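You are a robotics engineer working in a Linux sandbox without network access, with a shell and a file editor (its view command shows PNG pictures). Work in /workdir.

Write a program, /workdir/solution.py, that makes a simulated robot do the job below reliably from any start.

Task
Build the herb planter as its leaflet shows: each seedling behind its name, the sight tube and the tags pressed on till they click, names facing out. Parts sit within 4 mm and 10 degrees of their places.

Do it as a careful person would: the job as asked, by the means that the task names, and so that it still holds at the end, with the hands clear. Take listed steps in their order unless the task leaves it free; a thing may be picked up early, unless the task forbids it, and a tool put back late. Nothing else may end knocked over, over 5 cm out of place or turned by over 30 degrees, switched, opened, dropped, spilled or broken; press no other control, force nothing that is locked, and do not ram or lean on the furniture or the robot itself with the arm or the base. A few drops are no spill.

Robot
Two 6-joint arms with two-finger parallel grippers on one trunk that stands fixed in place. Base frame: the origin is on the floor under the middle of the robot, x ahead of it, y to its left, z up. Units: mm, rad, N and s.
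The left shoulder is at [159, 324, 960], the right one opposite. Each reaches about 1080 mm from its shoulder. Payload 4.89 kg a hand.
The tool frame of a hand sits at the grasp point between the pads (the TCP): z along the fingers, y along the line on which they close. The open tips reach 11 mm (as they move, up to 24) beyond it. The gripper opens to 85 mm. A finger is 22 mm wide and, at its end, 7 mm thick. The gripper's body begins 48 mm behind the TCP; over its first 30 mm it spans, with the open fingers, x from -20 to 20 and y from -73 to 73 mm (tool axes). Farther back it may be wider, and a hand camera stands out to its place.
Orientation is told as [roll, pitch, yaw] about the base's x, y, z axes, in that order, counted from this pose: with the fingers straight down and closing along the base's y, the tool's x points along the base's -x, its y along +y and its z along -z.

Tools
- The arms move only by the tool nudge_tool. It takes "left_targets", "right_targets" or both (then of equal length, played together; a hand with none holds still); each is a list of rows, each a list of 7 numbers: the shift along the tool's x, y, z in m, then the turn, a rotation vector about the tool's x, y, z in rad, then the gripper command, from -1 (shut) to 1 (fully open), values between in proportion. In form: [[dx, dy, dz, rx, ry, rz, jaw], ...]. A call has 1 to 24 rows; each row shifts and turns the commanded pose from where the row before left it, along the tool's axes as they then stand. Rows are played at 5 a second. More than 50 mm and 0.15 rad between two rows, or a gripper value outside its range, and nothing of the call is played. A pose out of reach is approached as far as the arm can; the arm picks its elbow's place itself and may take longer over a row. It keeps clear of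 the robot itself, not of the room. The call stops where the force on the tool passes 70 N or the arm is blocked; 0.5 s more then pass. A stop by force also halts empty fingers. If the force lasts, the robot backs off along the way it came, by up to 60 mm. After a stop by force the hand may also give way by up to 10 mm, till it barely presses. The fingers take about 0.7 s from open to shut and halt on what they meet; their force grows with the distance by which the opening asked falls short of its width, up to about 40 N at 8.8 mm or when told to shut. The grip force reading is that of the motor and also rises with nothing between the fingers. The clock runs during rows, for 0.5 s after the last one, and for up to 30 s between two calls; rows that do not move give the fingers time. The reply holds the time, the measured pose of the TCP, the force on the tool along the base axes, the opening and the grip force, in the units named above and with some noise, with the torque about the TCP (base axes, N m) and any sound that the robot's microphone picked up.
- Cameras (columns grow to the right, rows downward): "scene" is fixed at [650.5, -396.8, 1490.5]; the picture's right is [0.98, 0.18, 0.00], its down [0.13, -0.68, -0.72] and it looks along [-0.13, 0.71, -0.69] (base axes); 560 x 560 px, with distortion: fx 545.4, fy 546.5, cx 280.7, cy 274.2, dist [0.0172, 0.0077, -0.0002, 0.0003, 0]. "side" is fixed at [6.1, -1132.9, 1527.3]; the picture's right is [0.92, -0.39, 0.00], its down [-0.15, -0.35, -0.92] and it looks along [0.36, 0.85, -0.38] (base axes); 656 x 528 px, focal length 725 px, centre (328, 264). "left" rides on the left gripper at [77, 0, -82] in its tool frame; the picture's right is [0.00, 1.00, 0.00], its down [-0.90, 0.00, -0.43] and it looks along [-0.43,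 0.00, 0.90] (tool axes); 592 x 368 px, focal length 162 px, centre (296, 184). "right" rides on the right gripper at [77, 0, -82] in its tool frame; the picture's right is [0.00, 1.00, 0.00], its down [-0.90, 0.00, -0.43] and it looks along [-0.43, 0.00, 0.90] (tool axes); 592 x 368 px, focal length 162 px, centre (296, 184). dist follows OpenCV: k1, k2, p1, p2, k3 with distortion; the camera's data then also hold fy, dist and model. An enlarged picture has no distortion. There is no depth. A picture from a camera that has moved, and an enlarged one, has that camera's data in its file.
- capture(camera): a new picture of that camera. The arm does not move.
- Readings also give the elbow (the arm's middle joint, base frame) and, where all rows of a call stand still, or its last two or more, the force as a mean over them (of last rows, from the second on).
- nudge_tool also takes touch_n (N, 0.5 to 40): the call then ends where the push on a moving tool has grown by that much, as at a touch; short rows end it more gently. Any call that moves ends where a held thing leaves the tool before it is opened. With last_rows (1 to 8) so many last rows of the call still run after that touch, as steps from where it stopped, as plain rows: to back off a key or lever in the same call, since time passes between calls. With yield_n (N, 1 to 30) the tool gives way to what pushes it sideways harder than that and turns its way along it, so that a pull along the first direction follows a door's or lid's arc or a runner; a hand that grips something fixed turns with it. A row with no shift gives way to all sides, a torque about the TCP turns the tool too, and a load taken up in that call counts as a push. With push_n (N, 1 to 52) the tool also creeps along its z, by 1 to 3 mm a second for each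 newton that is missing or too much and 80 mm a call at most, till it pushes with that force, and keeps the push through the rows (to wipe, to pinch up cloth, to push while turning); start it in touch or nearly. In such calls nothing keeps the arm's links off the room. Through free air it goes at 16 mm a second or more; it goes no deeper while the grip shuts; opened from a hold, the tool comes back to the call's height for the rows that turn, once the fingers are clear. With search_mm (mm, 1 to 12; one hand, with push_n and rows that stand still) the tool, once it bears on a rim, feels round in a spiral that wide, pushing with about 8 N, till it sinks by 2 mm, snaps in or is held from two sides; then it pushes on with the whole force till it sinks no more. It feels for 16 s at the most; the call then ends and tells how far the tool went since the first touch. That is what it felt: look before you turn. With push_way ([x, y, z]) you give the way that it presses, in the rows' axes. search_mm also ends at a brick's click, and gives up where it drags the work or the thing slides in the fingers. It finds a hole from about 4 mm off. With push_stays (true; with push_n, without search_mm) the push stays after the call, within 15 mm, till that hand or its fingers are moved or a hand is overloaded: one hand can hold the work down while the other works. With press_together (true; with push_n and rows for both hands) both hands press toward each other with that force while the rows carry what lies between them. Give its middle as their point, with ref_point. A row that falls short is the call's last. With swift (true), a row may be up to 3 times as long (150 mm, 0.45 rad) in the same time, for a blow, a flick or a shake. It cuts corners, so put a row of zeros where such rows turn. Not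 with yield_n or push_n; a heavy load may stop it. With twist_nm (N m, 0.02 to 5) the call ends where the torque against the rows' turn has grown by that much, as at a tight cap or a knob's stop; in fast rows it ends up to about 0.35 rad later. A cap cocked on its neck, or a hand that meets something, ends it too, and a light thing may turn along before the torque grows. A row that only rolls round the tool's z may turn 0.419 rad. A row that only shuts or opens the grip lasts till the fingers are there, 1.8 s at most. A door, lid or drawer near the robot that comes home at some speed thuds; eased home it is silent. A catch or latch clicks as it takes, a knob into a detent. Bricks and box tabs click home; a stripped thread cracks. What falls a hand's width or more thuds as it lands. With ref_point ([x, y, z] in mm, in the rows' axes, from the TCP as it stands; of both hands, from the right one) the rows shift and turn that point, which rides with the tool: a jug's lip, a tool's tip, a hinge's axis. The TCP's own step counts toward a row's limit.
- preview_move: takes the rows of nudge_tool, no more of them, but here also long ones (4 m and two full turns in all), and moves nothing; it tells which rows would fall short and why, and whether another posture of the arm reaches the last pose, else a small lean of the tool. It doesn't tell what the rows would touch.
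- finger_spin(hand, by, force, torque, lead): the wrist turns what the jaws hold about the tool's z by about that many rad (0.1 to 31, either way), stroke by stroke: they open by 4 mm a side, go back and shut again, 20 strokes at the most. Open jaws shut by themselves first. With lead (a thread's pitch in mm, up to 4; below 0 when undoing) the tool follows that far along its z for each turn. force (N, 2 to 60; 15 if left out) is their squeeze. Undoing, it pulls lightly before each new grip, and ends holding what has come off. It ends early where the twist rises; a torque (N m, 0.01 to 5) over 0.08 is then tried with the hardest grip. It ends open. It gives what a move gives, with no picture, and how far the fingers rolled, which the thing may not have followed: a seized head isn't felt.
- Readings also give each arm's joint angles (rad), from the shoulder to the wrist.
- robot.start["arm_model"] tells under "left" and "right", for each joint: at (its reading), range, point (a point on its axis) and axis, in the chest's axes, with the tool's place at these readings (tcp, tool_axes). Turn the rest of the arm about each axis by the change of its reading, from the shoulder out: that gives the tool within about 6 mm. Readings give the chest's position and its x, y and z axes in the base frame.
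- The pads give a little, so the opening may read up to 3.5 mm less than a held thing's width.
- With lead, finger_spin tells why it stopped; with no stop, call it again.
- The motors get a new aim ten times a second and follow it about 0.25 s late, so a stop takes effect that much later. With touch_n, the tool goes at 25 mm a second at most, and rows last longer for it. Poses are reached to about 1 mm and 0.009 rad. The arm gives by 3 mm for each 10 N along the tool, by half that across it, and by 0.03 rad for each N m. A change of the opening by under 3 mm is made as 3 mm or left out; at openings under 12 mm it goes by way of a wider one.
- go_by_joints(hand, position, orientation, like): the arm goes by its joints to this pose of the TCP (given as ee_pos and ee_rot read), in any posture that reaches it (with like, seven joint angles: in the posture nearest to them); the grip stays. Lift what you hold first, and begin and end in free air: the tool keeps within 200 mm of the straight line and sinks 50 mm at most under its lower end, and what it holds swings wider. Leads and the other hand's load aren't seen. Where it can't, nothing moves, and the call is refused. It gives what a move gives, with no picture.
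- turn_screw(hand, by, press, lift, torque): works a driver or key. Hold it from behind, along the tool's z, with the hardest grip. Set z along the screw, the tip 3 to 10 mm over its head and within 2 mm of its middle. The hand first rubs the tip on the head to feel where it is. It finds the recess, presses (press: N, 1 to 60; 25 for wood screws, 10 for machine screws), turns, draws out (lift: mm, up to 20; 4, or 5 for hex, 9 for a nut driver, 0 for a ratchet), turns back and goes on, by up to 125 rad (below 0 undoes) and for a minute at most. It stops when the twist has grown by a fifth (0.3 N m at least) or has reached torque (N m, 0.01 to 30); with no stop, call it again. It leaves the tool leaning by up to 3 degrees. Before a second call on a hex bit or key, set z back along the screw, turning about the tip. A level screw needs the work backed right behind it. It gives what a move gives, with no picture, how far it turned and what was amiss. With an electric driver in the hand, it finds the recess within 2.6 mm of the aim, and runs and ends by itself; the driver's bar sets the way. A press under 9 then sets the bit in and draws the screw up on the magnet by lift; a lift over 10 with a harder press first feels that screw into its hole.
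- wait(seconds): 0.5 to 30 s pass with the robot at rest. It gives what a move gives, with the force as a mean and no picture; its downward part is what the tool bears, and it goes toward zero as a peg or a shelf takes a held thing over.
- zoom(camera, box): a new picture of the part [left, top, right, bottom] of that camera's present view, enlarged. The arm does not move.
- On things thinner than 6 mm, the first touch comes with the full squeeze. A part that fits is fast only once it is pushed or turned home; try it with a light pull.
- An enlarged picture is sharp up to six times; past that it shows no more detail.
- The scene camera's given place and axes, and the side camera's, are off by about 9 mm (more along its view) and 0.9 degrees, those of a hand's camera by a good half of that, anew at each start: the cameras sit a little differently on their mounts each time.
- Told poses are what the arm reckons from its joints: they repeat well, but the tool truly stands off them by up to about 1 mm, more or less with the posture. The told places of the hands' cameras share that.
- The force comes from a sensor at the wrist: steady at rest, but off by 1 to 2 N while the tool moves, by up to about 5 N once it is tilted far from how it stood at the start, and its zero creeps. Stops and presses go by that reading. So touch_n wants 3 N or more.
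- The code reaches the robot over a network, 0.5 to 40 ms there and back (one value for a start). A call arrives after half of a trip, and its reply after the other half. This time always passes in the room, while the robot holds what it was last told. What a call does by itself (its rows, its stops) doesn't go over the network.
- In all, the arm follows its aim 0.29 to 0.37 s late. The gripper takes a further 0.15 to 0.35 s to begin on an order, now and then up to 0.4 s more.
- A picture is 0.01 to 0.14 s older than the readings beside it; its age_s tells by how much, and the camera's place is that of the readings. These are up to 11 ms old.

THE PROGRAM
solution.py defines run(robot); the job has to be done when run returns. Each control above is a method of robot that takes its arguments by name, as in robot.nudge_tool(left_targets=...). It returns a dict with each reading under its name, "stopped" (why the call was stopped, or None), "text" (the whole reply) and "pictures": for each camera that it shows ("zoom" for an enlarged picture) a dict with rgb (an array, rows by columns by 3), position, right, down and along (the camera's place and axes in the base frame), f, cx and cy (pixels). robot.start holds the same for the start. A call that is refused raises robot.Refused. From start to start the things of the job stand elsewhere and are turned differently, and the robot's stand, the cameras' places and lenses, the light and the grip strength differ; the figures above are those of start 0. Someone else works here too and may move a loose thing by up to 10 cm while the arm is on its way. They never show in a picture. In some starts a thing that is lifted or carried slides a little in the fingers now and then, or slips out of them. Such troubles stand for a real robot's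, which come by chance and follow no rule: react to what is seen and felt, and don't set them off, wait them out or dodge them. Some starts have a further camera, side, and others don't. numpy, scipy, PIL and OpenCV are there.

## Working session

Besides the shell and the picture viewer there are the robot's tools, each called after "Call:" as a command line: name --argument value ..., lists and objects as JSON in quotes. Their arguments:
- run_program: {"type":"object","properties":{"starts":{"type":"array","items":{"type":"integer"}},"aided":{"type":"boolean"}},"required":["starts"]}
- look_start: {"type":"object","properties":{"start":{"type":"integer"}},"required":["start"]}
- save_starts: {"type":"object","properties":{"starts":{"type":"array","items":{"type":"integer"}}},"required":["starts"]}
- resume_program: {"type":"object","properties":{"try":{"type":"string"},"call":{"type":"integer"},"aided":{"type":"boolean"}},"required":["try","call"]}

Start 0 reads:
time: 0.0
left_ee_pos: [358.6, 536.1, 1024.5]
left_ee_rot: [0.0, 0.0, 0.0]
left_contact_force: [0.0, 0.0, 0.0]
left_torque: [0.0, 0.0, 0.0]
left_opening: 85.3
left_grasp_force: 0.0
left_joint angles: [-0.803, -0.475, 0.0, 2.229, 1.754, 1.571, -0.803]
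left_elbow: [-70.0, 274.9, 1338.0]
right_ee_pos: [384.8, 52.3, 1092.3]
right_ee_rot: [0.002, 0.0, 0.0]
right_contact_force: [0.0, 0.0, 0.0]
right_torque: [0.0, 0.0, 0.0]
right_opening: 85.3
right_grasp_force: 0.0
right_joint angles: [0.733, 0.161, 0.0, 1.527, 1.688, 1.571, 0.733]
right_elbow: [106.1, -369.2, 1380.1]
chest position: [0.1, 0.1, 960.1]
chest axes: [[1.0, 0.0, 0.0], [0.0, 1.0, 0.0], [0.0, 0.0, 1.0]]
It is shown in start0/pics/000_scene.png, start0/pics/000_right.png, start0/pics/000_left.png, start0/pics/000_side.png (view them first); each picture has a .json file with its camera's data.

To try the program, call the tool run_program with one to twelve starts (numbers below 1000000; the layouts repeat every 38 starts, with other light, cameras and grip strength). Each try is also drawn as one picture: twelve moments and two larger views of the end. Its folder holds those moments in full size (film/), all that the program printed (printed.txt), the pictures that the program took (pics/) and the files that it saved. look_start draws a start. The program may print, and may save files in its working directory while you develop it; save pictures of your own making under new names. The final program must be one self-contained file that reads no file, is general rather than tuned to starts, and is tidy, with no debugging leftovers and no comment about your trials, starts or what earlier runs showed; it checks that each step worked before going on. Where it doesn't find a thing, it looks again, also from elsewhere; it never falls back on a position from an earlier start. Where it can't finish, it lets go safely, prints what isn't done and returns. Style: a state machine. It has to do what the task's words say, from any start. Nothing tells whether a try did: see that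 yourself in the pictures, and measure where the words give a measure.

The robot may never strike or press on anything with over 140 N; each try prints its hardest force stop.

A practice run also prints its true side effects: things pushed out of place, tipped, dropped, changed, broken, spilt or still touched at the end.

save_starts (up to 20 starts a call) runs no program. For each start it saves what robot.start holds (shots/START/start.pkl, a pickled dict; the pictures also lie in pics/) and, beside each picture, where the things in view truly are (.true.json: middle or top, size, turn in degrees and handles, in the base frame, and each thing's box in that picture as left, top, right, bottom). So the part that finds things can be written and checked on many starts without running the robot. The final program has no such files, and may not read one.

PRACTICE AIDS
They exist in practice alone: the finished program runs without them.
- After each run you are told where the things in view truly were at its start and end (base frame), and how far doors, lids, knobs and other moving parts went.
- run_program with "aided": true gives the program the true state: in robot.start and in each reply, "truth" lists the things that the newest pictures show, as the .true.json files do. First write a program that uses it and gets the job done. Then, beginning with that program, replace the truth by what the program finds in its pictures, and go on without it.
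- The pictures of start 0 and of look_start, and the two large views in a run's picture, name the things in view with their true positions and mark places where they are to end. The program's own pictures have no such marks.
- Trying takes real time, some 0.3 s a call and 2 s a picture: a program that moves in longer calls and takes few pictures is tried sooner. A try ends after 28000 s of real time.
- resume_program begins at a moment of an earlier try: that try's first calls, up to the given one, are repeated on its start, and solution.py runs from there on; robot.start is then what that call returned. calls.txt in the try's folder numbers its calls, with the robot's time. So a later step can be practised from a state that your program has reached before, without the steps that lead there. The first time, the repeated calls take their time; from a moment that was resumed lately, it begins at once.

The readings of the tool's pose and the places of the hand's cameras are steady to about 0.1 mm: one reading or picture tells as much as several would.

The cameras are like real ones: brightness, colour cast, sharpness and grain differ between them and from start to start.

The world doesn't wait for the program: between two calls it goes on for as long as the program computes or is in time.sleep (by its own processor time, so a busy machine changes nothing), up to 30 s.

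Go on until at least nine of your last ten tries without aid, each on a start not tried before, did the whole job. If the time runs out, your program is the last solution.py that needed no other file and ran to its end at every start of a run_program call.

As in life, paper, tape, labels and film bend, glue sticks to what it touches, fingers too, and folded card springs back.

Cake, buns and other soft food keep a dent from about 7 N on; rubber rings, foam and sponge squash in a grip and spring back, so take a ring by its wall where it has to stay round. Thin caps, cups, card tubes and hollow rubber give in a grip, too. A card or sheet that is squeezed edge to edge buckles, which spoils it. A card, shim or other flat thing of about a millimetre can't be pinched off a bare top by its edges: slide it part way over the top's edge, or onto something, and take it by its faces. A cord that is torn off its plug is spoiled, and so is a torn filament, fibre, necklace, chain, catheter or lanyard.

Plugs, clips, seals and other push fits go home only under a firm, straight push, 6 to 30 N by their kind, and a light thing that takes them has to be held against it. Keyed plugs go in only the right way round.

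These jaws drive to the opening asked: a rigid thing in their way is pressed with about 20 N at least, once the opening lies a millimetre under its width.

```bash
cd /workdir; ls -laR . | head -50; cat start0/pics/*.json; nproc; free -g; python3 -c "import cv2, scipy, numpy; print(cv2.__version__, scipy.__version__, numpy.__version__)"
```

```text
.:
total 16
drwxr-xr-x  4 agent agent 4096 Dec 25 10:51 .
drwxr-xr-x 22 root  root  4096 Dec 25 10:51 ..
drwxr-xr-x  2 agent agent 4096 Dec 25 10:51 pics
drwxr-xr-x  3 agent agent 4096 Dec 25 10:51 start0

./pics:
total 8
drwxr-xr-x 2 agent agent 4096 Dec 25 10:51 .
drwxr-xr-x 4 agent agent 4096 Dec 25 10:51 ..

./start0:
total 12
drwxr-xr-x 3 agent agent 4096 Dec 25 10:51 .
drwxr-xr-x 4 agent agent 4096 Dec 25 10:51 ..
drwxr-xr-x 2 agent agent 4096 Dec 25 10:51 pics

./start0/pics:
total 1532
drwxr-xr-x 2 agent agent   4096 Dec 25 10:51 .
drwxr-xr-x 3 agent agent   4096 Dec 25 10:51 ..
-rw-r--r-- 1 agent agent    190 Jan  1  1970 000_left.json
-rw-r--r-- 1 agent agent 294847 Jan  1  1970 000_left.png
-rw-r--r-- 1 agent agent    191 Jan  1  1970 000_right.json
-rw-r--r-- 1 agent agent 350553 Jan  1  1970 000_right.png
-rw-r--r-- 1 agent agent    273 Jan  1  1970 000_scene.json
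-rw-r--r-- 1 agent agent 446024 Jan  1  1970 000_scene.png
-rw-r--r-- 1 agent agent    196 Jan  1  1970 000_side.json
-rw-r--r-- 1 agent agent 448660 Jan  1  1970 000_side.png
{"position": [281.7, 536.6, 1105.6], "right": [0.0009, 1.0, 0.0012], "down": [0.9024, -0.0012, 0.431], "along": [0.431, 0.0006, -0.9024], "f": 161.6, "cx": 296.0, "cy": 184.0, "age_s": 0.02}{"position": [307.9, 52.0, 1175.0], "right": [0.0012, 1.0, 0.0019], "down": [0.9023, -0.002, 0.4311], "along": [0.4311, 0.0012, -0.9023], "f": 161.6, "cx": 296.0, "cy": 184.0, "age_s": 0.042}{"position": [650.5, -396.8, 1490.5], "right": [0.983, 0.1833, 0.0], "down": [0.1269, -0.6804, -0.7217], "along": [-0.1323, 0.7095, -0.6922], "f": 545.4, "cx": 280.7, "cy": 274.2, "fy": 546.5, "dist": [0.0172, 0.0077, -0.0002, 0.0003, 0], "model": "radial", "age_s": 0.093}{"position": [6.1, -1132.9, 1527.3], "right": [0.9219, -0.3873, 0.0], "down": [-0.1474, -0.3508, -0.9248], "along": [0.3582, 0.8526, -0.3805], "f": 725.3, "cx": 328.0, "cy": 264.0, "age_s": 0.119}2
               total        used        free      shared  buff/cache   available
Mem:               3           0           3           0           0           3
Swap:              0           0           0
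4.12.0 1.16.1 2.3.5
```

View /workdir/start0/pics/000_scene.png

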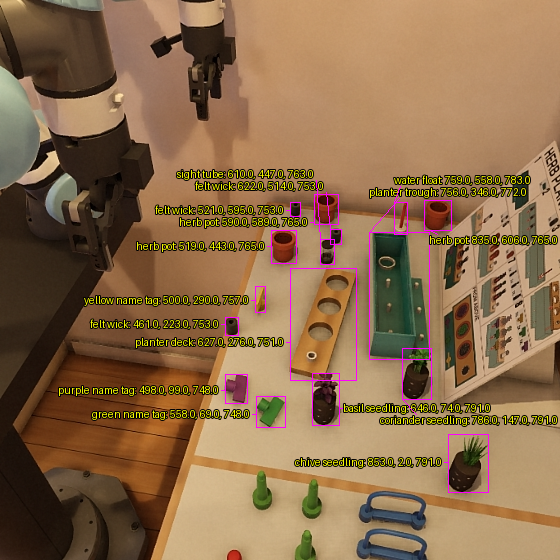

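View /workdir/start0/pics/000_right.png

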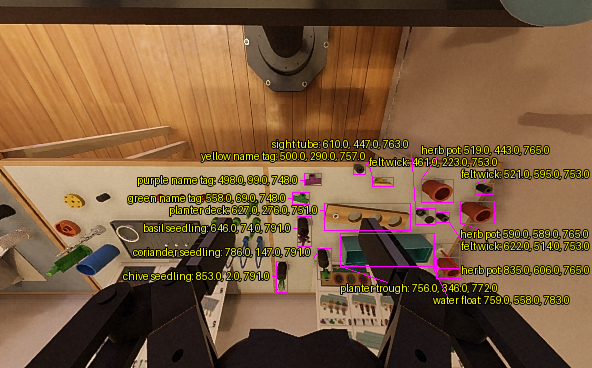

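View /workdir/start0/pics/000_left.png

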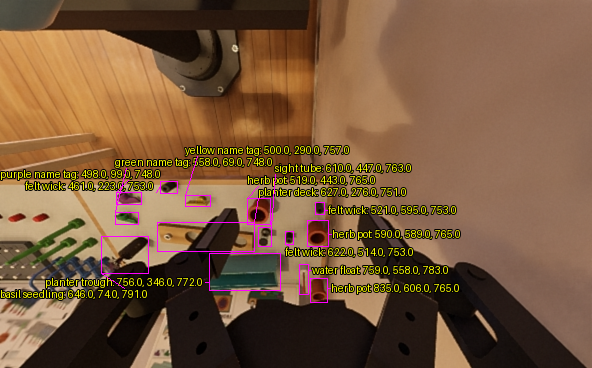

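View /workdir/start0/pics/000_side.png

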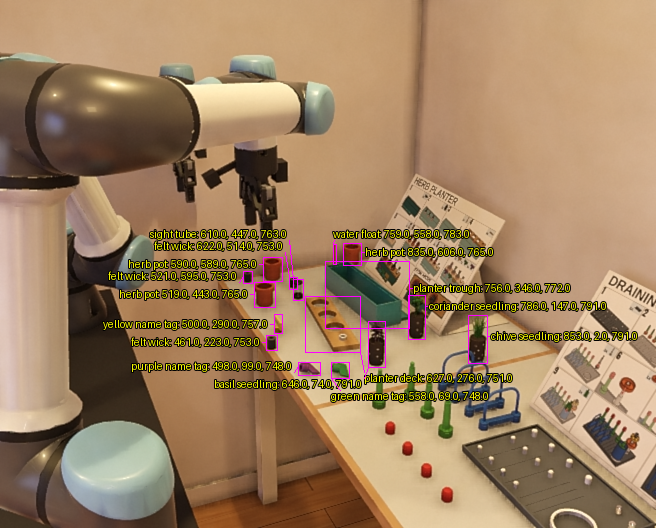

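Call:
save_starts --starts '[0,1,2,3,4,5,6,7,8,9,10,11,12,13,14,15,16,17,18,19]'

```text
shots/0: start.pkl, pics/000_scene.true.json, pics/000_right.true.json, pics/000_left.true.json, pics/000_side.true.json
shots/1: start.pkl, pics/000_scene.true.json, pics/000_right.true.json, pics/000_left.true.json, pics/000_side.true.json
shots/2: start.pkl, pics/000_scene.true.json, pics/000_right.true.json, pics/000_left.true.json, pics/000_side.true.json
shots/3: start.pkl, pics/000_scene.true.json, pics/000_right.true.json, pics/000_left.true.json, pics/000_side.true.json
shots/4: start.pkl, pics/000_scene.true.json, pics/000_right.true.json, pics/000_left.true.json, pics/000_side.true.json
shots/5: start.pkl, pics/000_scene.true.json, pics/000_right.true.json, pics/000_left.true.json, pics/000_side.true.json
shots/6: start.pkl, pics/000_scene.true.json, pics/000_right.true.json, pics/000_left.true.json, pics/000_side.true.json
shots/7: start.pkl, pics/000_scene.true.json, pics/000_right.true.json, pics/000_left.true.json, pics/000_side.true.json
shots/8: start.pkl, pics/000_scene.true.json, pics/000_right.true.json, pics/000_left.true.json, pics/000_side.true.json
shots/9: start.pkl, pics/000_scene.true.json, pics/000_right.true.json, pics/000_left.true.json, pics/000_side.true.json
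shots/10: start.pkl, pics/000_scene.true.json, pics/000_right.true.json, pics/000_left.true.json, pics/000_side.true.json
shots/11: start.pkl, pics/000_scene.true.json, pics/000_right.true.json, pics/000_left.true.json, pics/000_side.true.json
shots/12: start.pkl, pics/000_scene.true.json, pics/000_right.true.json, pics/000_left.true.json, pics/000_side.true.json
shots/13: start.pkl, pics/000_scene.true.json, pics/000_right.true.json, pics/000_left.true.json, pics/000_side.true.json
shots/14: start.pkl, pics/000_scene.true.json, pics/000_right.true.json, pics/000_left.true.json, pics/000_side.true.json
shots/15: start.pkl, pics/000_scene.true.json, pics/000_right.true.json, pics/000_left.true.json, pics/000_side.true.json
shots/16: start.pkl, pics/000_scene.true.json, pics/000_right.true.json, pics/000_left.true.json, pics/000_side.true.json
shots/17: start.pkl, pics/000_scene.true.json, pics/000_right.true.json, pics/000_left.true.json, pics/000_side.true.json
shots/18: start.pkl, pics/000_scene.true.json, pics/000_right.true.json, pics/000_left.true.json, pics/000_side.true.json
shots/19: start.pkl, pics/000_scene.true.json, pics/000_right.true.json, pics/000_left.true.json, pics/000_side.true.json
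```

Call:
look_start --start 1

```text
time: 0.0
left_ee_pos: [324.9, 456.8, 1043.1]
left_ee_rot: [0.0, 0.0, 0.0]
left_contact_force: [0.0, 0.0, 0.0]
left_torque: [0.0, 0.0, 0.0]
left_opening: 85.2
left_grasp_force: 0.0
left_joint angles: [-0.663, -0.66, 0.0, 2.258, 1.599, 1.571, -0.663]
left_elbow: [-141.1, 253.9, 1296.1]
right_ee_pos: [557.8, 50.8, 1025.6]
right_ee_rot: [-0.002, 0.0, 0.0]
right_contact_force: [0.0, 0.0, 0.0]
right_torque: [0.0, 0.0, 0.0]
right_opening: 85.2
right_grasp_force: 0.1
right_joint angles: [0.56, 0.456, 0.0, 1.306, 1.759, 1.573, 0.56]
right_elbow: [214.9, -315.1, 1342.1]
chest position: [-0.1, -0.1, 960.0]
chest axes: [[1.0, 0.0, 0.0], [0.0, 1.0, 0.0], [0.0, 0.0, 1.0]]
pictures: runs/002_start1/pics/000_scene.png, runs/002_start1/pics/000_right.png, runs/002_start1/pics/000_left.png, runs/002_start1/pics/000_side.png
```

```bash
cd /workdir; ls -R shots/0 runs; cat shots/0/pics/000_scene.true.json; echo; python3 -c "
import pickle
s=pickle.load(open('shots/0/start.pkl','rb'))
for k,v in s.items():
    if k=='pictures':
        for c,p in v.items(): print(c,{a:(b if a!='rgb' else b.shape) for a,b in p.items()})
    else: print(k,v)
"
```

```text
runs:
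002_start1

runs/002_start1:
pics

runs/002_start1/pics:
000_left.json
000_left.png
000_right.json
000_right.png
000_scene.json
000_scene.png
000_side.json
000_side.png

shots/0:
pics
start.pkl

shots/0/pics:
000_left.json
000_left.png
000_left.true.json
000_right.json
000_right.png
000_right.true.json
000_scene.json
000_scene.png
000_scene.true.json
000_side.json
000_side.png
000_side.true.json
{"time_s": 0.0, "things": [{"name": "planter trough", "centre": [756.0, 346.0, 772.0], "size": [270.0, 103.0, 64.0], "yaw": 93.0, "tilt": 0, "foot_top_z": [740.0, 804.0], "box": [369, 232, 429, 359]}, {"name": "planter deck", "centre": [627.0, 276.0, 751.0], "size": [262.0, 62.0, 23.0], "yaw": -98.0, "tilt": 0, "foot_top_z": [740.0, 763.0], "box": [290, 268, 356, 380]}, {"name": "felt wick", "centre": [521.0, 595.0, 753.0], "size": [22.0, 22.0, 26.0], "yaw": -142.0, "tilt": 0, "foot_top_z": [740.0, 765.0], "box": [290, 202, 300, 216]}, {"name": "herb pot", "centre": [835.0, 606.0, 765.0], "size": [52.0, 52.0, 51.0], "yaw": 171.0, "tilt": 0, "foot_top_z": [740.0, 791.0], "box": [424, 200, 451, 230]}, {"name": "basil seedling", "centre": [646.0, 74.0, 791.0], "size": [38.0, 38.0, 102.0], "yaw": -60.0, "tilt": 0, "foot_top_z": [740.0, 842.0], "box": [312, 373, 339, 425]}, {"name": "felt wick", "centre": [461.0, 223.0, 753.0], "size": [22.0, 22.0, 26.0], "yaw": 7.0, "tilt": 0, "foot_top_z": [740.0, 765.0], "box": [225, 317, 238, 335]}, {"name": "herb pot", "centre": [590.0, 589.0, 765.0], "size": [52.0, 52.0, 51.0], "yaw": 0.0, "tilt": 0, "foot_top_z": [740.0, 791.0], "box": [314, 194, 338, 224]}, {"name": "coriander seedling", "centre": [786.0, 147.0, 791.0], "size": [38.0, 38.0, 102.0], "yaw": -67.0, "tilt": 0, "foot_top_z": [740.0, 842.0], "box": [402, 348, 431, 399]}, {"name": "felt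 wick", "centre": [622.0, 514.0, 753.0], "size": [22.0, 22.0, 26.0], "yaw": 158.0, "tilt": 0, "foot_top_z": [740.0, 765.0], "box": [330, 229, 341, 244]}, {"name": "herb pot", "centre": [519.0, 443.0, 765.0], "size": [52.0, 52.0, 51.0], "yaw": 56.0, "tilt": 0, "foot_top_z": [740.0, 791.0], "box": [271, 230, 296, 263]}, {"name": "chive seedling", "centre": [853.0, 2.0, 791.0], "size": [38.0, 38.0, 102.0], "yaw": -90.0, "tilt": 0, "foot_top_z": [740.0, 842.0], "box": [448, 434, 488, 492]}, {"name": "water float", "centre": [759.0, 558.0, 783.0], "size": [26.0, 26.0, 86.0], "yaw": 3.0, "tilt": 0, "foot_top_z": [740.0, 826.0], "box": [394, 202, 407, 234]}, {"name": "purple name tag", "centre": [498.0, 99.0, 748.0], "size": [50.0, 19.0, 34.0], "yaw": 96.0, "tilt": 109, "foot_top_z": [733.0, 763.0], "box": [225, 374, 247, 403]}, {"name": "green name tag", "centre": [558.0, 69.0, 748.0], "size": [50.0, 19.0, 34.0], "yaw": 73.0, "tilt": 109, "foot_top_z": [733.0, 763.0], "box": [256, 396, 285, 427]}, {"name": "yellow name tag", "centre": [500.0, 290.0, 757.0], "size": [50.0, 19.0, 34.0], "yaw": -93.0, "tilt": 0, "foot_top_z": [740.0, 774.0], "box": [255, 286, 265, 312]}, {"name": "sight tube", "centre": [610.0, 447.0, 763.0], "size": [27.0, 27.0, 46.0], "yaw": -74.0, "tilt": 0, "foot_top_z": [740.0, 786.0], "box": [320, 239, 334, 264]}]}
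stopped None
text time: 0.0
left_ee_pos: [358.6, 536.1, 1024.5]
left_ee_rot: [0.0, 0.0, 0.0]
left_contact_force: [0.0, 0.0, 0.0]
left_torque: [0.0, 0.0, 0.0]
left_opening: 85.3
left_grasp_force: 0.0
left_joint angles: [-0.803, -0.475, 0.0, 2.229, 1.754, 1.571, -0.803]
left_elbow: [-70.0, 274.9, 1338.0]
right_ee_pos: [384.8, 52.3, 1092.3]
right_ee_rot: [0.002, 0.0, 0.0]
right_contact_force: [0.0, 0.0, 0.0]
right_torque: [0.0, 0.0, 0.0]
right_opening: 85.3
right_grasp_force: 0.0
right_joint angles: [0.733, 0.161, 0.0, 1.527, 1.688, 1.571, 0.733]
right_elbow: [106.1, -369.2, 1380.1]
chest position: [0.1, 0.1, 960.1]
chest axes: [[1.0, 0.0, 0.0], [0.0, 1.0, 0.0], [0.0, 0.0, 1.0]]
time 0.0
left_ee_pos [358.6, 536.1, 1024.5]
left_ee_rot [0.0, 0.0, 0.0]
left_contact_force [0.0, 0.0, 0.0]
left_torque [0.0, 0.0, 0.0]
left_opening 85.3
left_grasp_force 0.0
left_joint angles [-0.803, -0.475, 0.0, 2.229, 1.754, 1.571, -0.803]
left_elbow [-70.0, 274.9, 1338.0]
right_ee_pos [384.8, 52.3, 1092.3]
right_ee_rot [0.002, 0.0, 0.0]
right_contact_force [0.0, 0.0, 0.0]
right_torque [0.0, 0.0, 0.0]
right_opening 85.3
right_grasp_force 0.0
right_joint angles [0.733, 0.161, 0.0, 1.527, 1.688, 1.571, 0.733]
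right_elbow [106.1, -369.2, 1380.1]
chest position [0.1, 0.1, 960.1]
chest axes [[1.0, 0.0, 0.0], [0.0, 1.0, 0.0], [0.0, 0.0, 1.0]]
scene {'position': array([ 650.5, -396.8, 1490.5]), 'right': array([0.983 , 0.1833, 0.    ]), 'down': array([ 0.1269, -0.6804, -0.7217]), 'along': array([-0.1323,  0.7095, -0.6922]), 'f': 545.4, 'cx': 280.7, 'cy': 274.2, 'fy': 546.5, 'dist': array([ 0.0172,  0.0077, -0.0002,  0.0003,  0.    ]), 'model': 'radial', 'age_s': 0.093, 'rgb': (560, 560, 3)}
right {'position': array([ 307.9,   52. , 1175. ]), 'right': array([0.0012, 1.    , 0.0019]), 'down': array([ 0.9023, -0.002 ,  0.4311]), 'along': array([ 0.4311,  0.0012, -0.9023]), 'f': 161.6, 'cx': 296.0, 'cy': 184.0, 'age_s': 0.042, 'rgb': (368, 592, 3)}
left {'position': array([ 281.7,  536.6, 1105.6]), 'right': array([9.0e-04, 1.0e+00, 1.2e-03]), 'down': array([ 0.9024, -0.0012,  0.431 ]), 'along': array([ 4.310e-01,  6.000e-04, -9.024e-01]), 'f': 161.6, 'cx': 296.0, 'cy': 184.0, 'age_s': 0.02, 'rgb': (368, 592, 3)}
side {'position': array([    6.1, -1132.9,  1527.3]), 'right': array([ 0.9219, -0.3873,  0.    ]), 'down': array([-0.1474, -0.3508, -0.9248]), 'along': array([ 0.3582,  0.8526, -0.3805]), 'f': 725.3, 'cx': 328.0, 'cy': 264.0, 'age_s': 0.119, 'rgb': (528, 656, 3)}
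arm_model {'left': {'at': [-0.80285, -0.47508, 0.0, 2.22931, 1.7544, 1.57097, -0.80285], 'range': [[-2.96706, 2.96706], [-1.65806, 1.95477], [0.0, 0.0], [0.03491, 2.86234], [-1.15192, 4.76475], [-2.96706, 2.96706], [-3.05433, 3.05433]], 'point': [[60.0, 420.0, 0.0], [159.3, 324.1, 0.0], [159.3, 324.1, 0.0], [-70.0, 275.3, 377.9], [197.7, 552.5, 306.5], [289.1, 464.3, 306.5], [358.6, 536.3, 206.5]], 'axis': [[0.0, 0.0, -1.0], [-0.7193, 0.6947, 0.0], [0.0, 0.0, 0.0], [-0.7193, 0.6947, 0.0], [0.7193, -0.6947, 0.0], [0.6947, 0.7193, 0.0002], [0.0, -0.0003, 1.0]], 'slides': [False, False, False, False, False, False, False], 'tcp': [358.6, 536.3, 64.4], 'tool_axes': [[-1.0, 0.0, 0.0], [0.0, 1.0, 0.0003], [0.0, 0.0003, -1.0]]}, 'right': {'at': [0.73234, 0.16022, 0.0, 1.52681, 1.68773, 1.57027, 0.73286], 'range': [[-2.96706, 2.96706], [-1.65806, 1.95477], [0.0, 0.0], [0.03491, 2.86234], [-1.15192, 4.76475], [-2.96706, 2.96706], [-3.05433, 3.05433]], 'point': [[60.0, -420.0, 0.0], [-32.3, -317.4, 0.0], [-32.3, -317.4, 0.0], [105.7, -369.5, 419.6], [395.2, -109.1, 374.2], [310.3, -14.7, 374.2], [384.7, 52.3, 274.2]], 'axis': [[0.0, 0.0, 1.0], [-0.6686, 0.7436, 0.0], [0.0, 0.0, 0.0], [-0.6686, 0.7436, 0.0], [0.6686, -0.7436, 0.0], [-0.7436, -0.6686, -0.0008], [0.0003, 0.0009, -1.0]], 'slides': [False, False, False, False, False, False, False], 'tcp': [384.7, 52.4, 132.2], 'tool_axes': [[-1.0, 0.0005, -0.0003], [0.0005, 1.0, 0.0009], [0.0003, 0.0009, -1.0]]}}
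```

Call:
save_starts --starts '[20,21,22,23,24,25,26,27,28,29,30,31,32,33,34,35,36,37]'

```text
shots/20: start.pkl, pics/000_scene.true.json, pics/000_right.true.json, pics/000_left.true.json, pics/000_side.true.json
shots/21: start.pkl, pics/000_scene.true.json, pics/000_right.true.json, pics/000_left.true.json, pics/000_side.true.json
shots/22: start.pkl, pics/000_scene.true.json, pics/000_right.true.json, pics/000_left.true.json, pics/000_side.true.json
shots/23: start.pkl, pics/000_scene.true.json, pics/000_right.true.json, pics/000_left.true.json, pics/000_side.true.json
shots/24: start.pkl, pics/000_scene.true.json, pics/000_right.true.json, pics/000_left.true.json, pics/000_side.true.json
shots/25: start.pkl, pics/000_scene.true.json, pics/000_right.true.json, pics/000_left.true.json, pics/000_side.true.json
shots/26: start.pkl, pics/000_scene.true.json, pics/000_right.true.json, pics/000_left.true.json, pics/000_side.true.json
shots/27: start.pkl, pics/000_scene.true.json, pics/000_right.true.json, pics/000_left.true.json, pics/000_side.true.json
shots/28: start.pkl, pics/000_scene.true.json, pics/000_right.true.json, pics/000_left.true.json, pics/000_side.true.json
shots/29: start.pkl, pics/000_scene.true.json, pics/000_right.true.json, pics/000_left.true.json, pics/000_side.true.json
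shots/30: start.pkl, pics/000_scene.true.json, pics/000_right.true.json, pics/000_left.true.json, pics/000_side.true.json
shots/31: start.pkl, pics/000_scene.true.json, pics/000_right.true.json, pics/000_left.true.json, pics/000_side.true.json
shots/32: start.pkl, pics/000_scene.true.json, pics/000_right.true.json, pics/000_left.true.json, pics/000_side.true.json
shots/33: start.pkl, pics/000_scene.true.json, pics/000_right.true.json, pics/000_left.true.json, pics/000_side.true.json
shots/34: start.pkl, pics/000_scene.true.json, pics/000_right.true.json, pics/000_left.true.json, pics/000_side.true.json
shots/35: start.pkl, pics/000_scene.true.json, pics/000_right.true.json, pics/000_left.true.json, pics/000_side.true.json
shots/36: start.pkl, pics/000_scene.true.json, pics/000_right.true.json, pics/000_left.true.json, pics/000_side.true.json
shots/37: start.pkl, pics/000_scene.true.json, pics/000_right.true.json, pics/000_left.true.json, pics/000_side.true.json
```

```bash
cd /workdir; cat > mont.py <<'E'
import sys, cv2, numpy as np
def mont(files, out, cols=4, scale=1.0):
    ims=[cv2.imread(f) if isinstance(f,str) else f for f in files]
    ims=[i for i in ims if i is not None]
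    if scale!=1: ims=[cv2.resize(i,None,fx=scale,fy=scale,interpolation=cv2.INTER_AREA if scale<1 else cv2.INTER_CUBIC) for i in ims]
    h=max(i.shape[0] for i in ims); w=max(i.shape[1] for i in ims)
    rows=(len(ims)+cols-1)//cols
    M=np.zeros((rows*h,cols*w,3),np.uint8)
    for k,i in enumerate(ims):
        M[(k//cols)*h:(k//cols)*h+i.shape[0],(k%cols)*w:(k%cols)*w+i.shape[1]]=i
    cv2.imwrite(out,M)
if __name__=='__main__':
    mont(sys.argv[4:],sys.argv[1],int(sys.argv[2]),float(sys.argv[3]))
E
mkdir -p v; python3 mont.py v/a.png 4 0.85 shots/{1,2,3,4,5,6,7,8,9,10,11,12}/pics/000_scene.png
python3 - <<'E'
import json,glob,pickle
for s in range(38):
    T={}
    th=[]
    for f in sorted(glob.glob(f'shots/{s}/pics/*.true.json')):
        for t in json.load(open(f))['things']:
            k=(t['name'],tuple(t['centre']))
            T[k]=t
    st=pickle.load(open(f'shots/{s}/start.pkl','rb'))
    tr=[t for t in T.values() if t['name']=='planter trough'][0]
    dk=[t for t in T.values() if t['name']=='planter deck'][0]
    print(s,len(T),'side' in st['pictures'],'tr',tr['centre'],tr['yaw'],tr['size'],tr['foot_top_z'],'dk',dk['centre'],dk['yaw'],dk['tilt'],[ (t['name'][0],t['tilt']) for t in T.values() if 'tag' in t['name']], [(t['name'],t['tilt']) for t in T.values() if 'tag' not in t['name'] and t['tilt']!=0], st['pictures']['scene']['position'])
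E
```

```text
0 16 True tr [756.0, 346.0, 772.0] 93.0 [270.0, 103.0, 64.0] [740.0, 804.0] dk [627.0, 276.0, 751.0] -98.0 0 [('p', 109), ('g', 109), ('y', 0)] [] [ 650.5 -396.8 1490.5]
1 16 True tr [681.0, 295.0, 772.0] -90.0 [270.0, 103.0, 64.0] [740.0, 804.0] dk [561.0, 253.0, 751.0] -88.0 0 [('p', 109), ('g', 0), ('y', 109)] [('sight tube', 92)] [ 753.2 -714.2 1600.5]
2 16 True tr [665.0, 374.0, 772.0] -88.0 [270.0, 103.0, 64.0] [740.0, 804.0] dk [517.0, 331.0, 751.0] -86.0 0 [('p', 0), ('g', 0), ('y', 109)] [] [ 196.5  -82.8 1695.9]
3 16 True tr [655.0, 296.0, 772.0] -89.0 [270.0, 103.0, 64.0] [740.0, 804.0] dk [546.0, 272.0, 751.0] -88.0 0 [('p', 0), ('g', 109), ('y', 109)] [('sight tube', 92)] [  -3.4 -285.6 1878.2]
4 16 True tr [619.0, 378.0, 772.0] -90.0 [270.0, 103.0, 64.0] [740.0, 804.0] dk [519.0, 395.0, 751.0] -90.0 0 [('p', 109), ('g', 0), ('y', 109)] [('sight tube', 92)] [  88.8 -145.1 1601.4]
5 16 True tr [626.0, 384.0, 772.0] -88.0 [270.0, 103.0, 64.0] [740.0, 804.0] dk [519.0, 345.0, 751.0] -90.0 0 [('p', 0), ('g', 0), ('y', 109)] [('sight tube', 92)] [  73.9  -90.  1575.4]
6 16 True tr [757.0, 317.0, 772.0] -89.0 [270.0, 103.0, 64.0] [740.0, 804.0] dk [598.0, 301.0, 751.0] -85.0 0 [('p', 0), ('g', 0), ('y', 0)] [('sight tube', 92)] [ 632.9 -275.2 1506.7]
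7 16 True tr [673.0, 305.0, 772.0] -88.0 [270.0, 103.0, 64.0] [740.0, 804.0] dk [569.0, 295.0, 751.0] -90.0 0 [('p', 109), ('g', 0), ('y', 109)] [] [ 644.7 -393.4 1441.5]
8 16 True tr [681.0, 295.0, 772.0] -90.0 [270.0, 103.0, 64.0] [740.0, 804.0] dk [569.0, 306.0, 751.0] -89.0 0 [('p', 109), ('g', 0), ('y', 109)] [] [ 836.4 -311.6 1549.5]
9 16 True tr [641.0, 365.0, 772.0] -90.0 [270.0, 103.0, 64.0] [740.0, 804.0] dk [518.0, 320.0, 751.0] -86.0 0 [('p', 0), ('g', 0), ('y', 0)] [('sight tube', 92)] [ 166.5 -108.2 1633.7]
10 16 True tr [738.0, 289.0, 772.0] -92.0 [270.0, 103.0, 64.0] [740.0, 804.0] dk [631.0, 297.0, 751.0] -90.0 0 [('p', 109), ('g', 109), ('y', 109)] [('sight tube', 92)] [ 298.3 -375.4 1321.7]
11 16 True tr [663.0, 385.0, 772.0] -95.0 [270.0, 103.0, 64.0] [740.0, 804.0] dk [534.0, 401.0, 751.0] -86.0 0 [('p', 109), ('g', 109), ('y', 109)] [] [ 171.4  -57.1 1579. ]
12 16 True tr [640.0, 335.0, 772.0] -99.0 [270.0, 103.0, 64.0] [740.0, 804.0] dk [519.0, 345.0, 751.0] -90.0 0 [('p', 109), ('g', 0), ('y', 0)] [('sight tube', 92)] [ 795.4 -314.5 1910. ]
13 16 True tr [634.0, 344.0, 772.0] -97.0 [270.0, 103.0, 64.0] [740.0, 804.0] dk [519.0, 345.0, 751.0] -90.0 0 [('p', 109), ('g', 0), ('y', 109)] [('sight tube', 92)] [  55.5 -300.7 1781.6]
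14 16 True tr [670.0, 250.0, 772.0] -90.0 [270.0, 103.0, 64.0] [740.0, 804.0] dk [569.0, 245.0, 751.0] -90.0 0 [('p', 0), ('g', 0), ('y', 109)] [('sight tube', 92)] [ 672.  -486.4 1484.5]
15 16 True tr [579.0, 394.0, 772.0] -93.0 [270.0, 103.0, 64.0] [740.0, 804.0] dk [462.0, 400.0, 751.0] -94.0 0 [('p', 0), ('g', 109), ('y', 109)] [('sight tube', 92)] [ 752.4 -108.7 1637.7]
16 16 True tr [627.0, 335.0, 772.0] -94.0 [270.0, 103.0, 64.0] [740.0, 804.0] dk [519.0, 295.0, 751.0] -90.0 0 [('p', 109), ('g', 109), ('y', 109)] [('sight tube', 92)] [ -98.6 -242.1 1893.9]
17 16 True tr [642.0, 357.0, 772.0] -82.0 [270.0, 103.0, 64.0] [740.0, 804.0] dk [522.0, 304.0, 751.0] -92.0 0 [('p', 109), ('g', 0), ('y', 109)] [('sight tube', 92)] [ 308.4 -440.8 1442. ]
18 16 True tr [765.0, 358.0, 772.0] -92.0 [270.0, 103.0, 64.0] [740.0, 804.0] dk [635.0, 326.0, 751.0] -93.0 0 [('p', 109), ('g', 109), ('y', 109)] [('sight tube', 92)] [ 908.8 -276.6 1412.7]
19 16 True tr [733.0, 322.0, 772.0] -88.0 [270.0, 103.0, 64.0] [740.0, 804.0] dk [619.0, 345.0, 751.0] -90.0 0 [('p', 0), ('g', 109), ('y', 109)] [] [ 712.8 -253.2 1636.2]
20 16 True tr [631.0, 371.0, 772.0] -95.0 [270.0, 103.0, 64.0] [740.0, 804.0] dk [519.0, 345.0, 751.0] -90.0 0 [('p', 0), ('g', 0), ('y', 109)] [('sight tube', 92)] [ 137.7  -43.9 1583.2]
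21 16 True tr [581.0, 395.0, 772.0] -90.0 [270.0, 103.0, 64.0] [740.0, 804.0] dk [448.0, 354.0, 751.0] -92.0 0 [('p', 109), ('g', 0), ('y', 0)] [('sight tube', 92)] [  -4.3 -187.  1525.7]
22 16 True tr [688.0, 404.0, 772.0] -97.0 [270.0, 103.0, 64.0] [740.0, 804.0] dk [559.0, 398.0, 751.0] -91.0 0 [('p', 109), ('g', 0), ('y', 0)] [] [ -21.5 -118.5 1411.8]
23 16 True tr [731.0, 345.0, 772.0] -90.0 [270.0, 103.0, 64.0] [740.0, 804.0] dk [598.0, 298.0, 751.0] -84.0 0 [('p', 0), ('g', 109), ('y', 0)] [('sight tube', 92)] [ 780.6 -260.6 1537.2]
24 16 True tr [708.0, 278.0, 772.0] -93.0 [270.0, 103.0, 64.0] [740.0, 804.0] dk [582.0, 319.0, 751.0] -90.0 0 [('p', 109), ('g', 0), ('y', 0)] [] [ -49.1 -518.  2207.7]
25 16 True tr [700.0, 331.0, 772.0] -94.0 [270.0, 103.0, 64.0] [740.0, 804.0] dk [573.0, 345.0, 751.0] -94.0 0 [('p', 0), ('g', 0), ('y', 109)] [('sight tube', 92)] [ 667.9 -382.5 1355.4]
26 16 True tr [717.0, 386.0, 772.0] -90.0 [270.0, 103.0, 64.0] [740.0, 804.0] dk [592.0, 399.0, 751.0] -86.0 0 [('p', 109), ('g', 0), ('y', 109)] [('sight tube', 92)] [ 789.8 -368.5 1464.7]
27 16 True tr [611.0, 442.0, 772.0] -89.0 [270.0, 103.0, 64.0] [740.0, 804.0] dk [471.0, 421.0, 751.0] -93.0 0 [('p', 109), ('g', 0), ('y', 0)] [('sight tube', 92)] [ 747.8  318.1 1778.5]
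28 16 True tr [646.0, 398.0, 772.0] -96.0 [270.0, 103.0, 64.0] [740.0, 804.0] dk [531.0, 402.0, 751.0] -91.0 0 [('p', 109), ('g', 0), ('y', 109)] [('sight tube', 92)] [ 238.8 -164.8 1626.1]
29 16 True tr [651.0, 325.0, 772.0] -79.0 [270.0, 103.0, 64.0] [740.0, 804.0] dk [519.0, 345.0, 751.0] -90.0 0 [('p', 109), ('g', 0), ('y', 109)] [('sight tube', 92)] [ 742.8 -108.7 1640.8]
30 16 True tr [628.0, 407.0, 772.0] -91.0 [270.0, 103.0, 64.0] [740.0, 804.0] dk [503.0, 394.0, 751.0] -83.0 0 [('p', 0), ('g', 0), ('y', 109)] [('sight tube', 92)] [ 710.7 -628.6 1582.1]
31 16 True tr [731.0, 245.0, 772.0] -90.0 [270.0, 103.0, 64.0] [740.0, 804.0] dk [619.0, 245.0, 751.0] -90.0 0 [('p', 109), ('g', 109), ('y', 109)] [] [ 165.2 -683.6 1476.5]
32 16 True tr [742.0, 414.0, 772.0] -91.0 [270.0, 103.0, 64.0] [740.0, 804.0] dk [620.0, 350.0, 751.0] -86.0 0 [('p', 0), ('g', 0), ('y', 109)] [('sight tube', 92)] [ 531.6 -161.1 1624.2]
33 16 True tr [687.0, 291.0, 772.0] -82.0 [270.0, 103.0, 64.0] [740.0, 804.0] dk [569.0, 295.0, 751.0] -90.0 0 [('p', 0), ('g', 0), ('y', 109)] [('sight tube', 92)] [ 698.4 -374.8 1511.4]
34 16 True tr [684.0, 225.0, 772.0] -93.0 [270.0, 103.0, 64.0] [740.0, 804.0] dk [570.0, 220.0, 751.0] -91.0 0 [('p', 109), ('g', 0), ('y', 109)] [] [ 336.5 -534.6 1380.3]
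35 16 True tr [645.0, 398.0, 772.0] -95.0 [270.0, 103.0, 64.0] [740.0, 804.0] dk [523.0, 387.0, 751.0] -91.0 0 [('p', 109), ('g', 0), ('y', 0)] [('sight tube', 92)] [  97.  -163.  1577.4]
36 16 True tr [655.0, 383.0, 772.0] -95.0 [270.0, 103.0, 64.0] [740.0, 804.0] dk [504.0, 356.0, 751.0] -91.0 0 [('p', 0), ('g', 109), ('y', 109)] [('sight tube', 92)] [ 715.  -438.6 1835.1]
37 16 True tr [623.0, 289.0, 772.0] -89.0 [270.0, 103.0, 64.0] [740.0, 804.0] dk [514.0, 276.0, 751.0] -89.0 0 [('p', 0), ('g', 0), ('y', 0)] [('sight tube', 92)] [ 348.  -415.6 1378. ]
```

View /workdir/v/a.png

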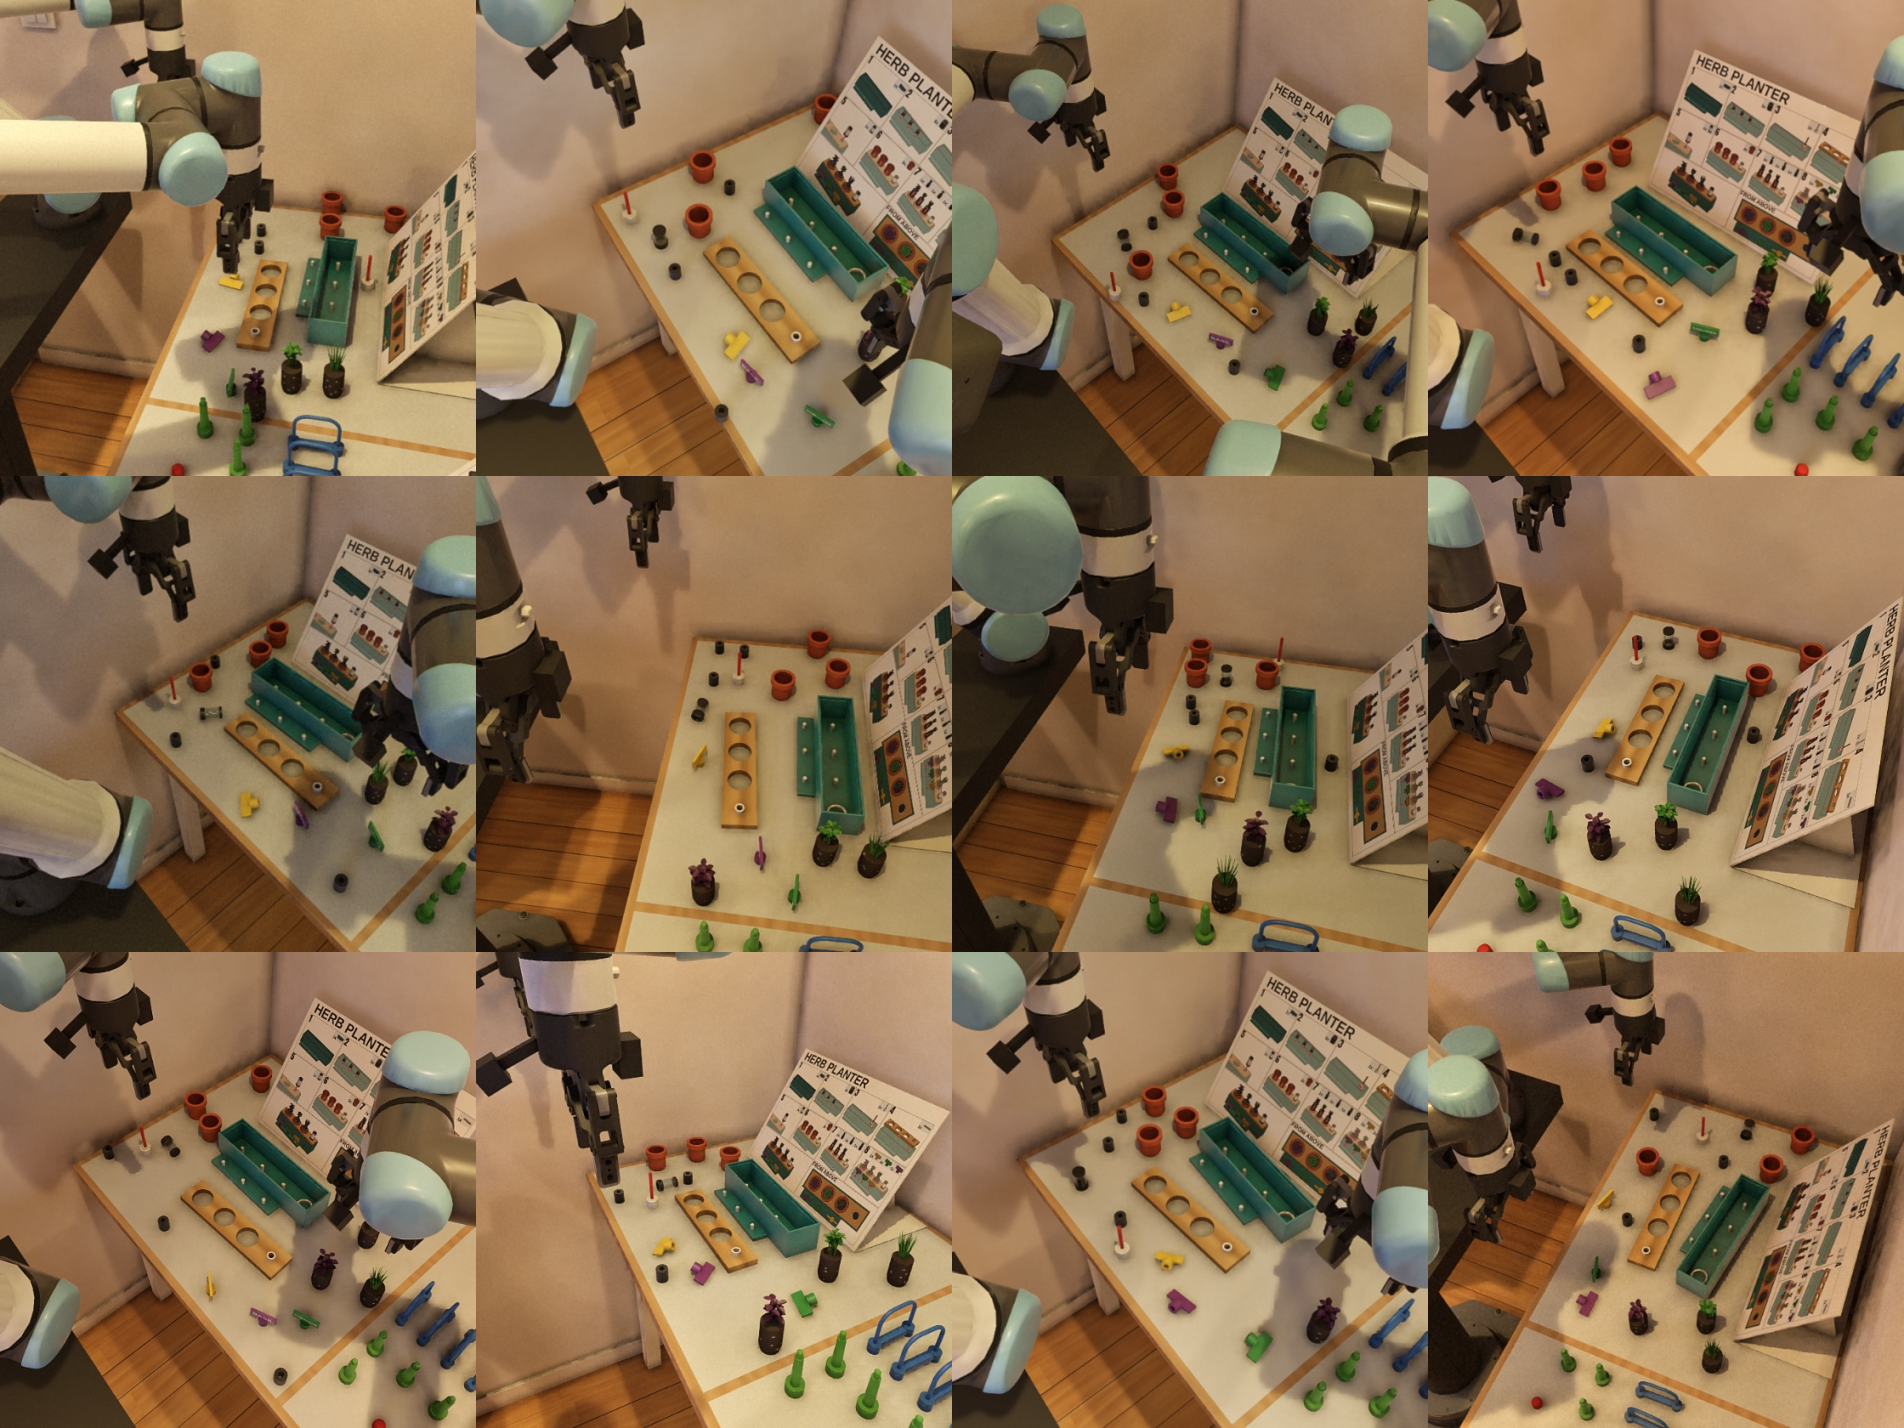

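```bash
cd /workdir; cat > solution.py <<'E'
import numpy as np, cv2
def run(robot):
    r=robot.nudge_tool(right_targets=[[0,-0.04,-0.01,0,0,0,1]]*8)
    print(r['text'])
    print(r.keys(), r['pictures'].keys())
    r=robot.capture(camera='scene')
    print(r['text'])
    for b in ([240,40,560,360],[250,50,410,210],[380,70,540,230],[230,150,390,310],[350,170,510,330],[160,200,400,440],[60,260,200,400],[150,330,310,490]):
        r=robot.zoom(camera='scene',box=b)
        print(r['text'], {k:(v if k!='rgb' else v.shape) for k,v in r['pictures']['zoom'].items()})
E
```

```text
(no output)
```

Call:
run_program --starts '[4]' --aided true

```text
start 4: the program ran to its end; ended at 3 s after 10 calls; force stops 0; side effects: none; picture: runs/004_start4/film.png
truly, at the start (base frame, mm): planter trough middle [619.0, 378.0, 772.0], turned -90.0 degrees; planter deck middle [519.0, 395.0, 751.0], turned -90.0 degrees; felt wick middle [452.0, 511.0, 753.0], turned -114.0 degrees; herb pot middle [747.0, 646.0, 765.0], turned 32.0 degrees; basil seedling middle [609.0, 146.0, 791.0], turned -82.0 degrees; felt wick middle [446.0, 454.0, 753.0], turned 79.0 degrees; herb pot middle [546.0, 648.0, 765.0], turned 31.0 degrees; coriander seedling middle [682.0, 183.0, 791.0], turned -81.0 degrees; felt wick middle [436.0, 260.0, 753.0], turned -17.0 degrees; herb pot middle [651.0, 626.0, 765.0], turned -120.0 degrees; chive seedling middle [696.0, 81.0, 791.0], turned -90.0 degrees; water float middle [394.0, 469.0, 783.0], turned 99.0 degrees; purple name tag middle [409.0, 187.0, 748.0], turned -18.0 degrees; green name tag middle [530.0, 195.0, 757.0], turned -61.0 degrees; yellow name tag middle [441.0, 375.0, 748.0], turned 2.0 degrees; sight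 tube middle [447.0, 598.0, 753.0], turned -63.0 degrees
truly, at the end (base frame, mm): planter trough middle [619.0, 378.0, 772.0], turned -90.0 degrees; planter deck middle [519.0, 395.0, 751.0], turned -90.0 degrees; felt wick middle [452.0, 511.0, 753.0], turned -114.0 degrees; herb pot middle [747.0, 646.0, 765.0], turned 32.0 degrees; basil seedling middle [609.0, 146.0, 791.0], turned -82.0 degrees; felt wick middle [446.0, 454.0, 753.0], turned 79.0 degrees; herb pot middle [546.0, 648.0, 765.0], turned 31.0 degrees; coriander seedling middle [682.0, 183.0, 791.0], turned -81.0 degrees; felt wick middle [436.0, 260.0, 753.0], turned -17.0 degrees; herb pot middle [651.0, 626.0, 765.0], turned -120.0 degrees; chive seedling middle [696.0, 81.0, 791.0], turned -90.0 degrees; water float middle [394.0, 469.0, 783.0], turned 99.0 degrees; purple name tag middle [409.0, 187.0, 748.0], turned -18.0 degrees; green name tag middle [530.0, 195.0, 757.0], turned -61.0 degrees; yellow name tag middle [441.0, 375.0, 748.0], turned 2.0 degrees; sight tube middle [447.0, 598.0, 753.0], turned -63.0 degrees
", 'chest position', 'chest axes', 'truth', 'pictures']) dict_keys([])
taken
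1.76 times; it has an f, cx and cy of its own {'position': array([  88.8, -145.1, 1601.4]), 'right': array([ 0.712 , -0.7022,  0.    ]), 'down': array([-0.5102, -0.5173, -0.6871]), 'along': array([ 0.4825,  0.4892, -0.7266]), 'f': 1181.6, 'cx': 71.4, 'cy': 409.5, 'age_s': 0.083, 'rgb': (560, 560, 3)}
3.50 times; it has an f, cx and cy of its own {'position': array([  88.8, -145.1, 1601.4]), 'right': array([ 0.712 , -0.7022,  0.    ]), 'down': array([-0.5102, -0.5173, -0.6871]), 'along': array([ 0.4825,  0.4892, -0.7266]), 'f': 2357.8, 'cx': 107.5, 'cy': 782.9, 'age_s': 0.057, 'rgb': (560, 560, 3)}
3.51 times; it has an f, cx and cy of its own {'position': array([  88.8, -145.1, 1601.4]), 'right': array([ 0.712 , -0.7022,  0.    ]), 'down': array([-0.5102, -0.5173, -0.6871]), 'along': array([ 0.4825,  0.4892, -0.7266]), 'f': 2365.0, 'cx': -348.2, 'cy': 714.4, 'age_s': 0.087, 'rgb': (560, 560, 3)}
3.50 times; it has an f, cx and cy of its own {'position': array([  88.8, -145.1, 1601.4]), 'right': array([ 0.712 , -0.7022,  0.    ]), 'down': array([-0.5102, -0.5173, -0.6871]), 'along': array([ 0.4825,  0.4892, -0.7266]), 'f': 2356.6, 'cx': 177.4, 'cy': 434.1, 'age_s': 0.05, 'rgb': (560, 560, 3)}
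3.51 times; it has an f, cx and cy of its own {'position': array([  88.8, -145.1, 1601.4]), 'right': array([ 0.712 , -0.7022,  0.    ]), 'down': array([-0.5102, -0.5173, -0.6871]), 'along': array([ 0.4825,  0.4892, -0.7266]), 'f': 2362.7, 'cx': -243.2, 'cy': 364.5, 'age_s': 0.08, 'rgb': (560, 560, 3)}
2.33 times; it has an f, cx and cy of its own {'position': array([  88.8, -145.1, 1601.4]), 'right': array([ 0.712 , -0.7022,  0.    ]), 'down': array([-0.5102, -0.5173, -0.6871]), 'along': array([ 0.4825,  0.4892, -0.7266]), 'f': 1571.6, 'cx': 281.5, 'cy': 173.3, 'age_s': 0.053, 'rgb': (560, 560, 3)}
4.01 times; it has an f, cx and cy of its own {'position': array([  88.8, -145.1, 1601.4]), 'right': array([ 0.712 , -0.7022,  0.    ]), 'down': array([-0.5102, -0.5173, -0.6871]), 'along': array([ 0.4825,  0.4892, -0.7266]), 'f': 2697.9, 'cx': 883.1, 'cy': 56.8, 'age_s': 0.083, 'rgb': (560, 560, 3)}
3.50 times; it has an f, cx and cy of its own {'position': array([  88.8, -145.1, 1601.4]), 'right': array([ 0.712 , -0.7022,  0.    ]), 'down': array([-0.5102, -0.5173, -0.6871]), 'along': array([ 0.4825,  0.4892, -0.7266]), 'f': 2357.8, 'cx': 457.4, 'cy': -194.1, 'age_s': 0.046, 'rgb': (560, 560, 3)}
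```

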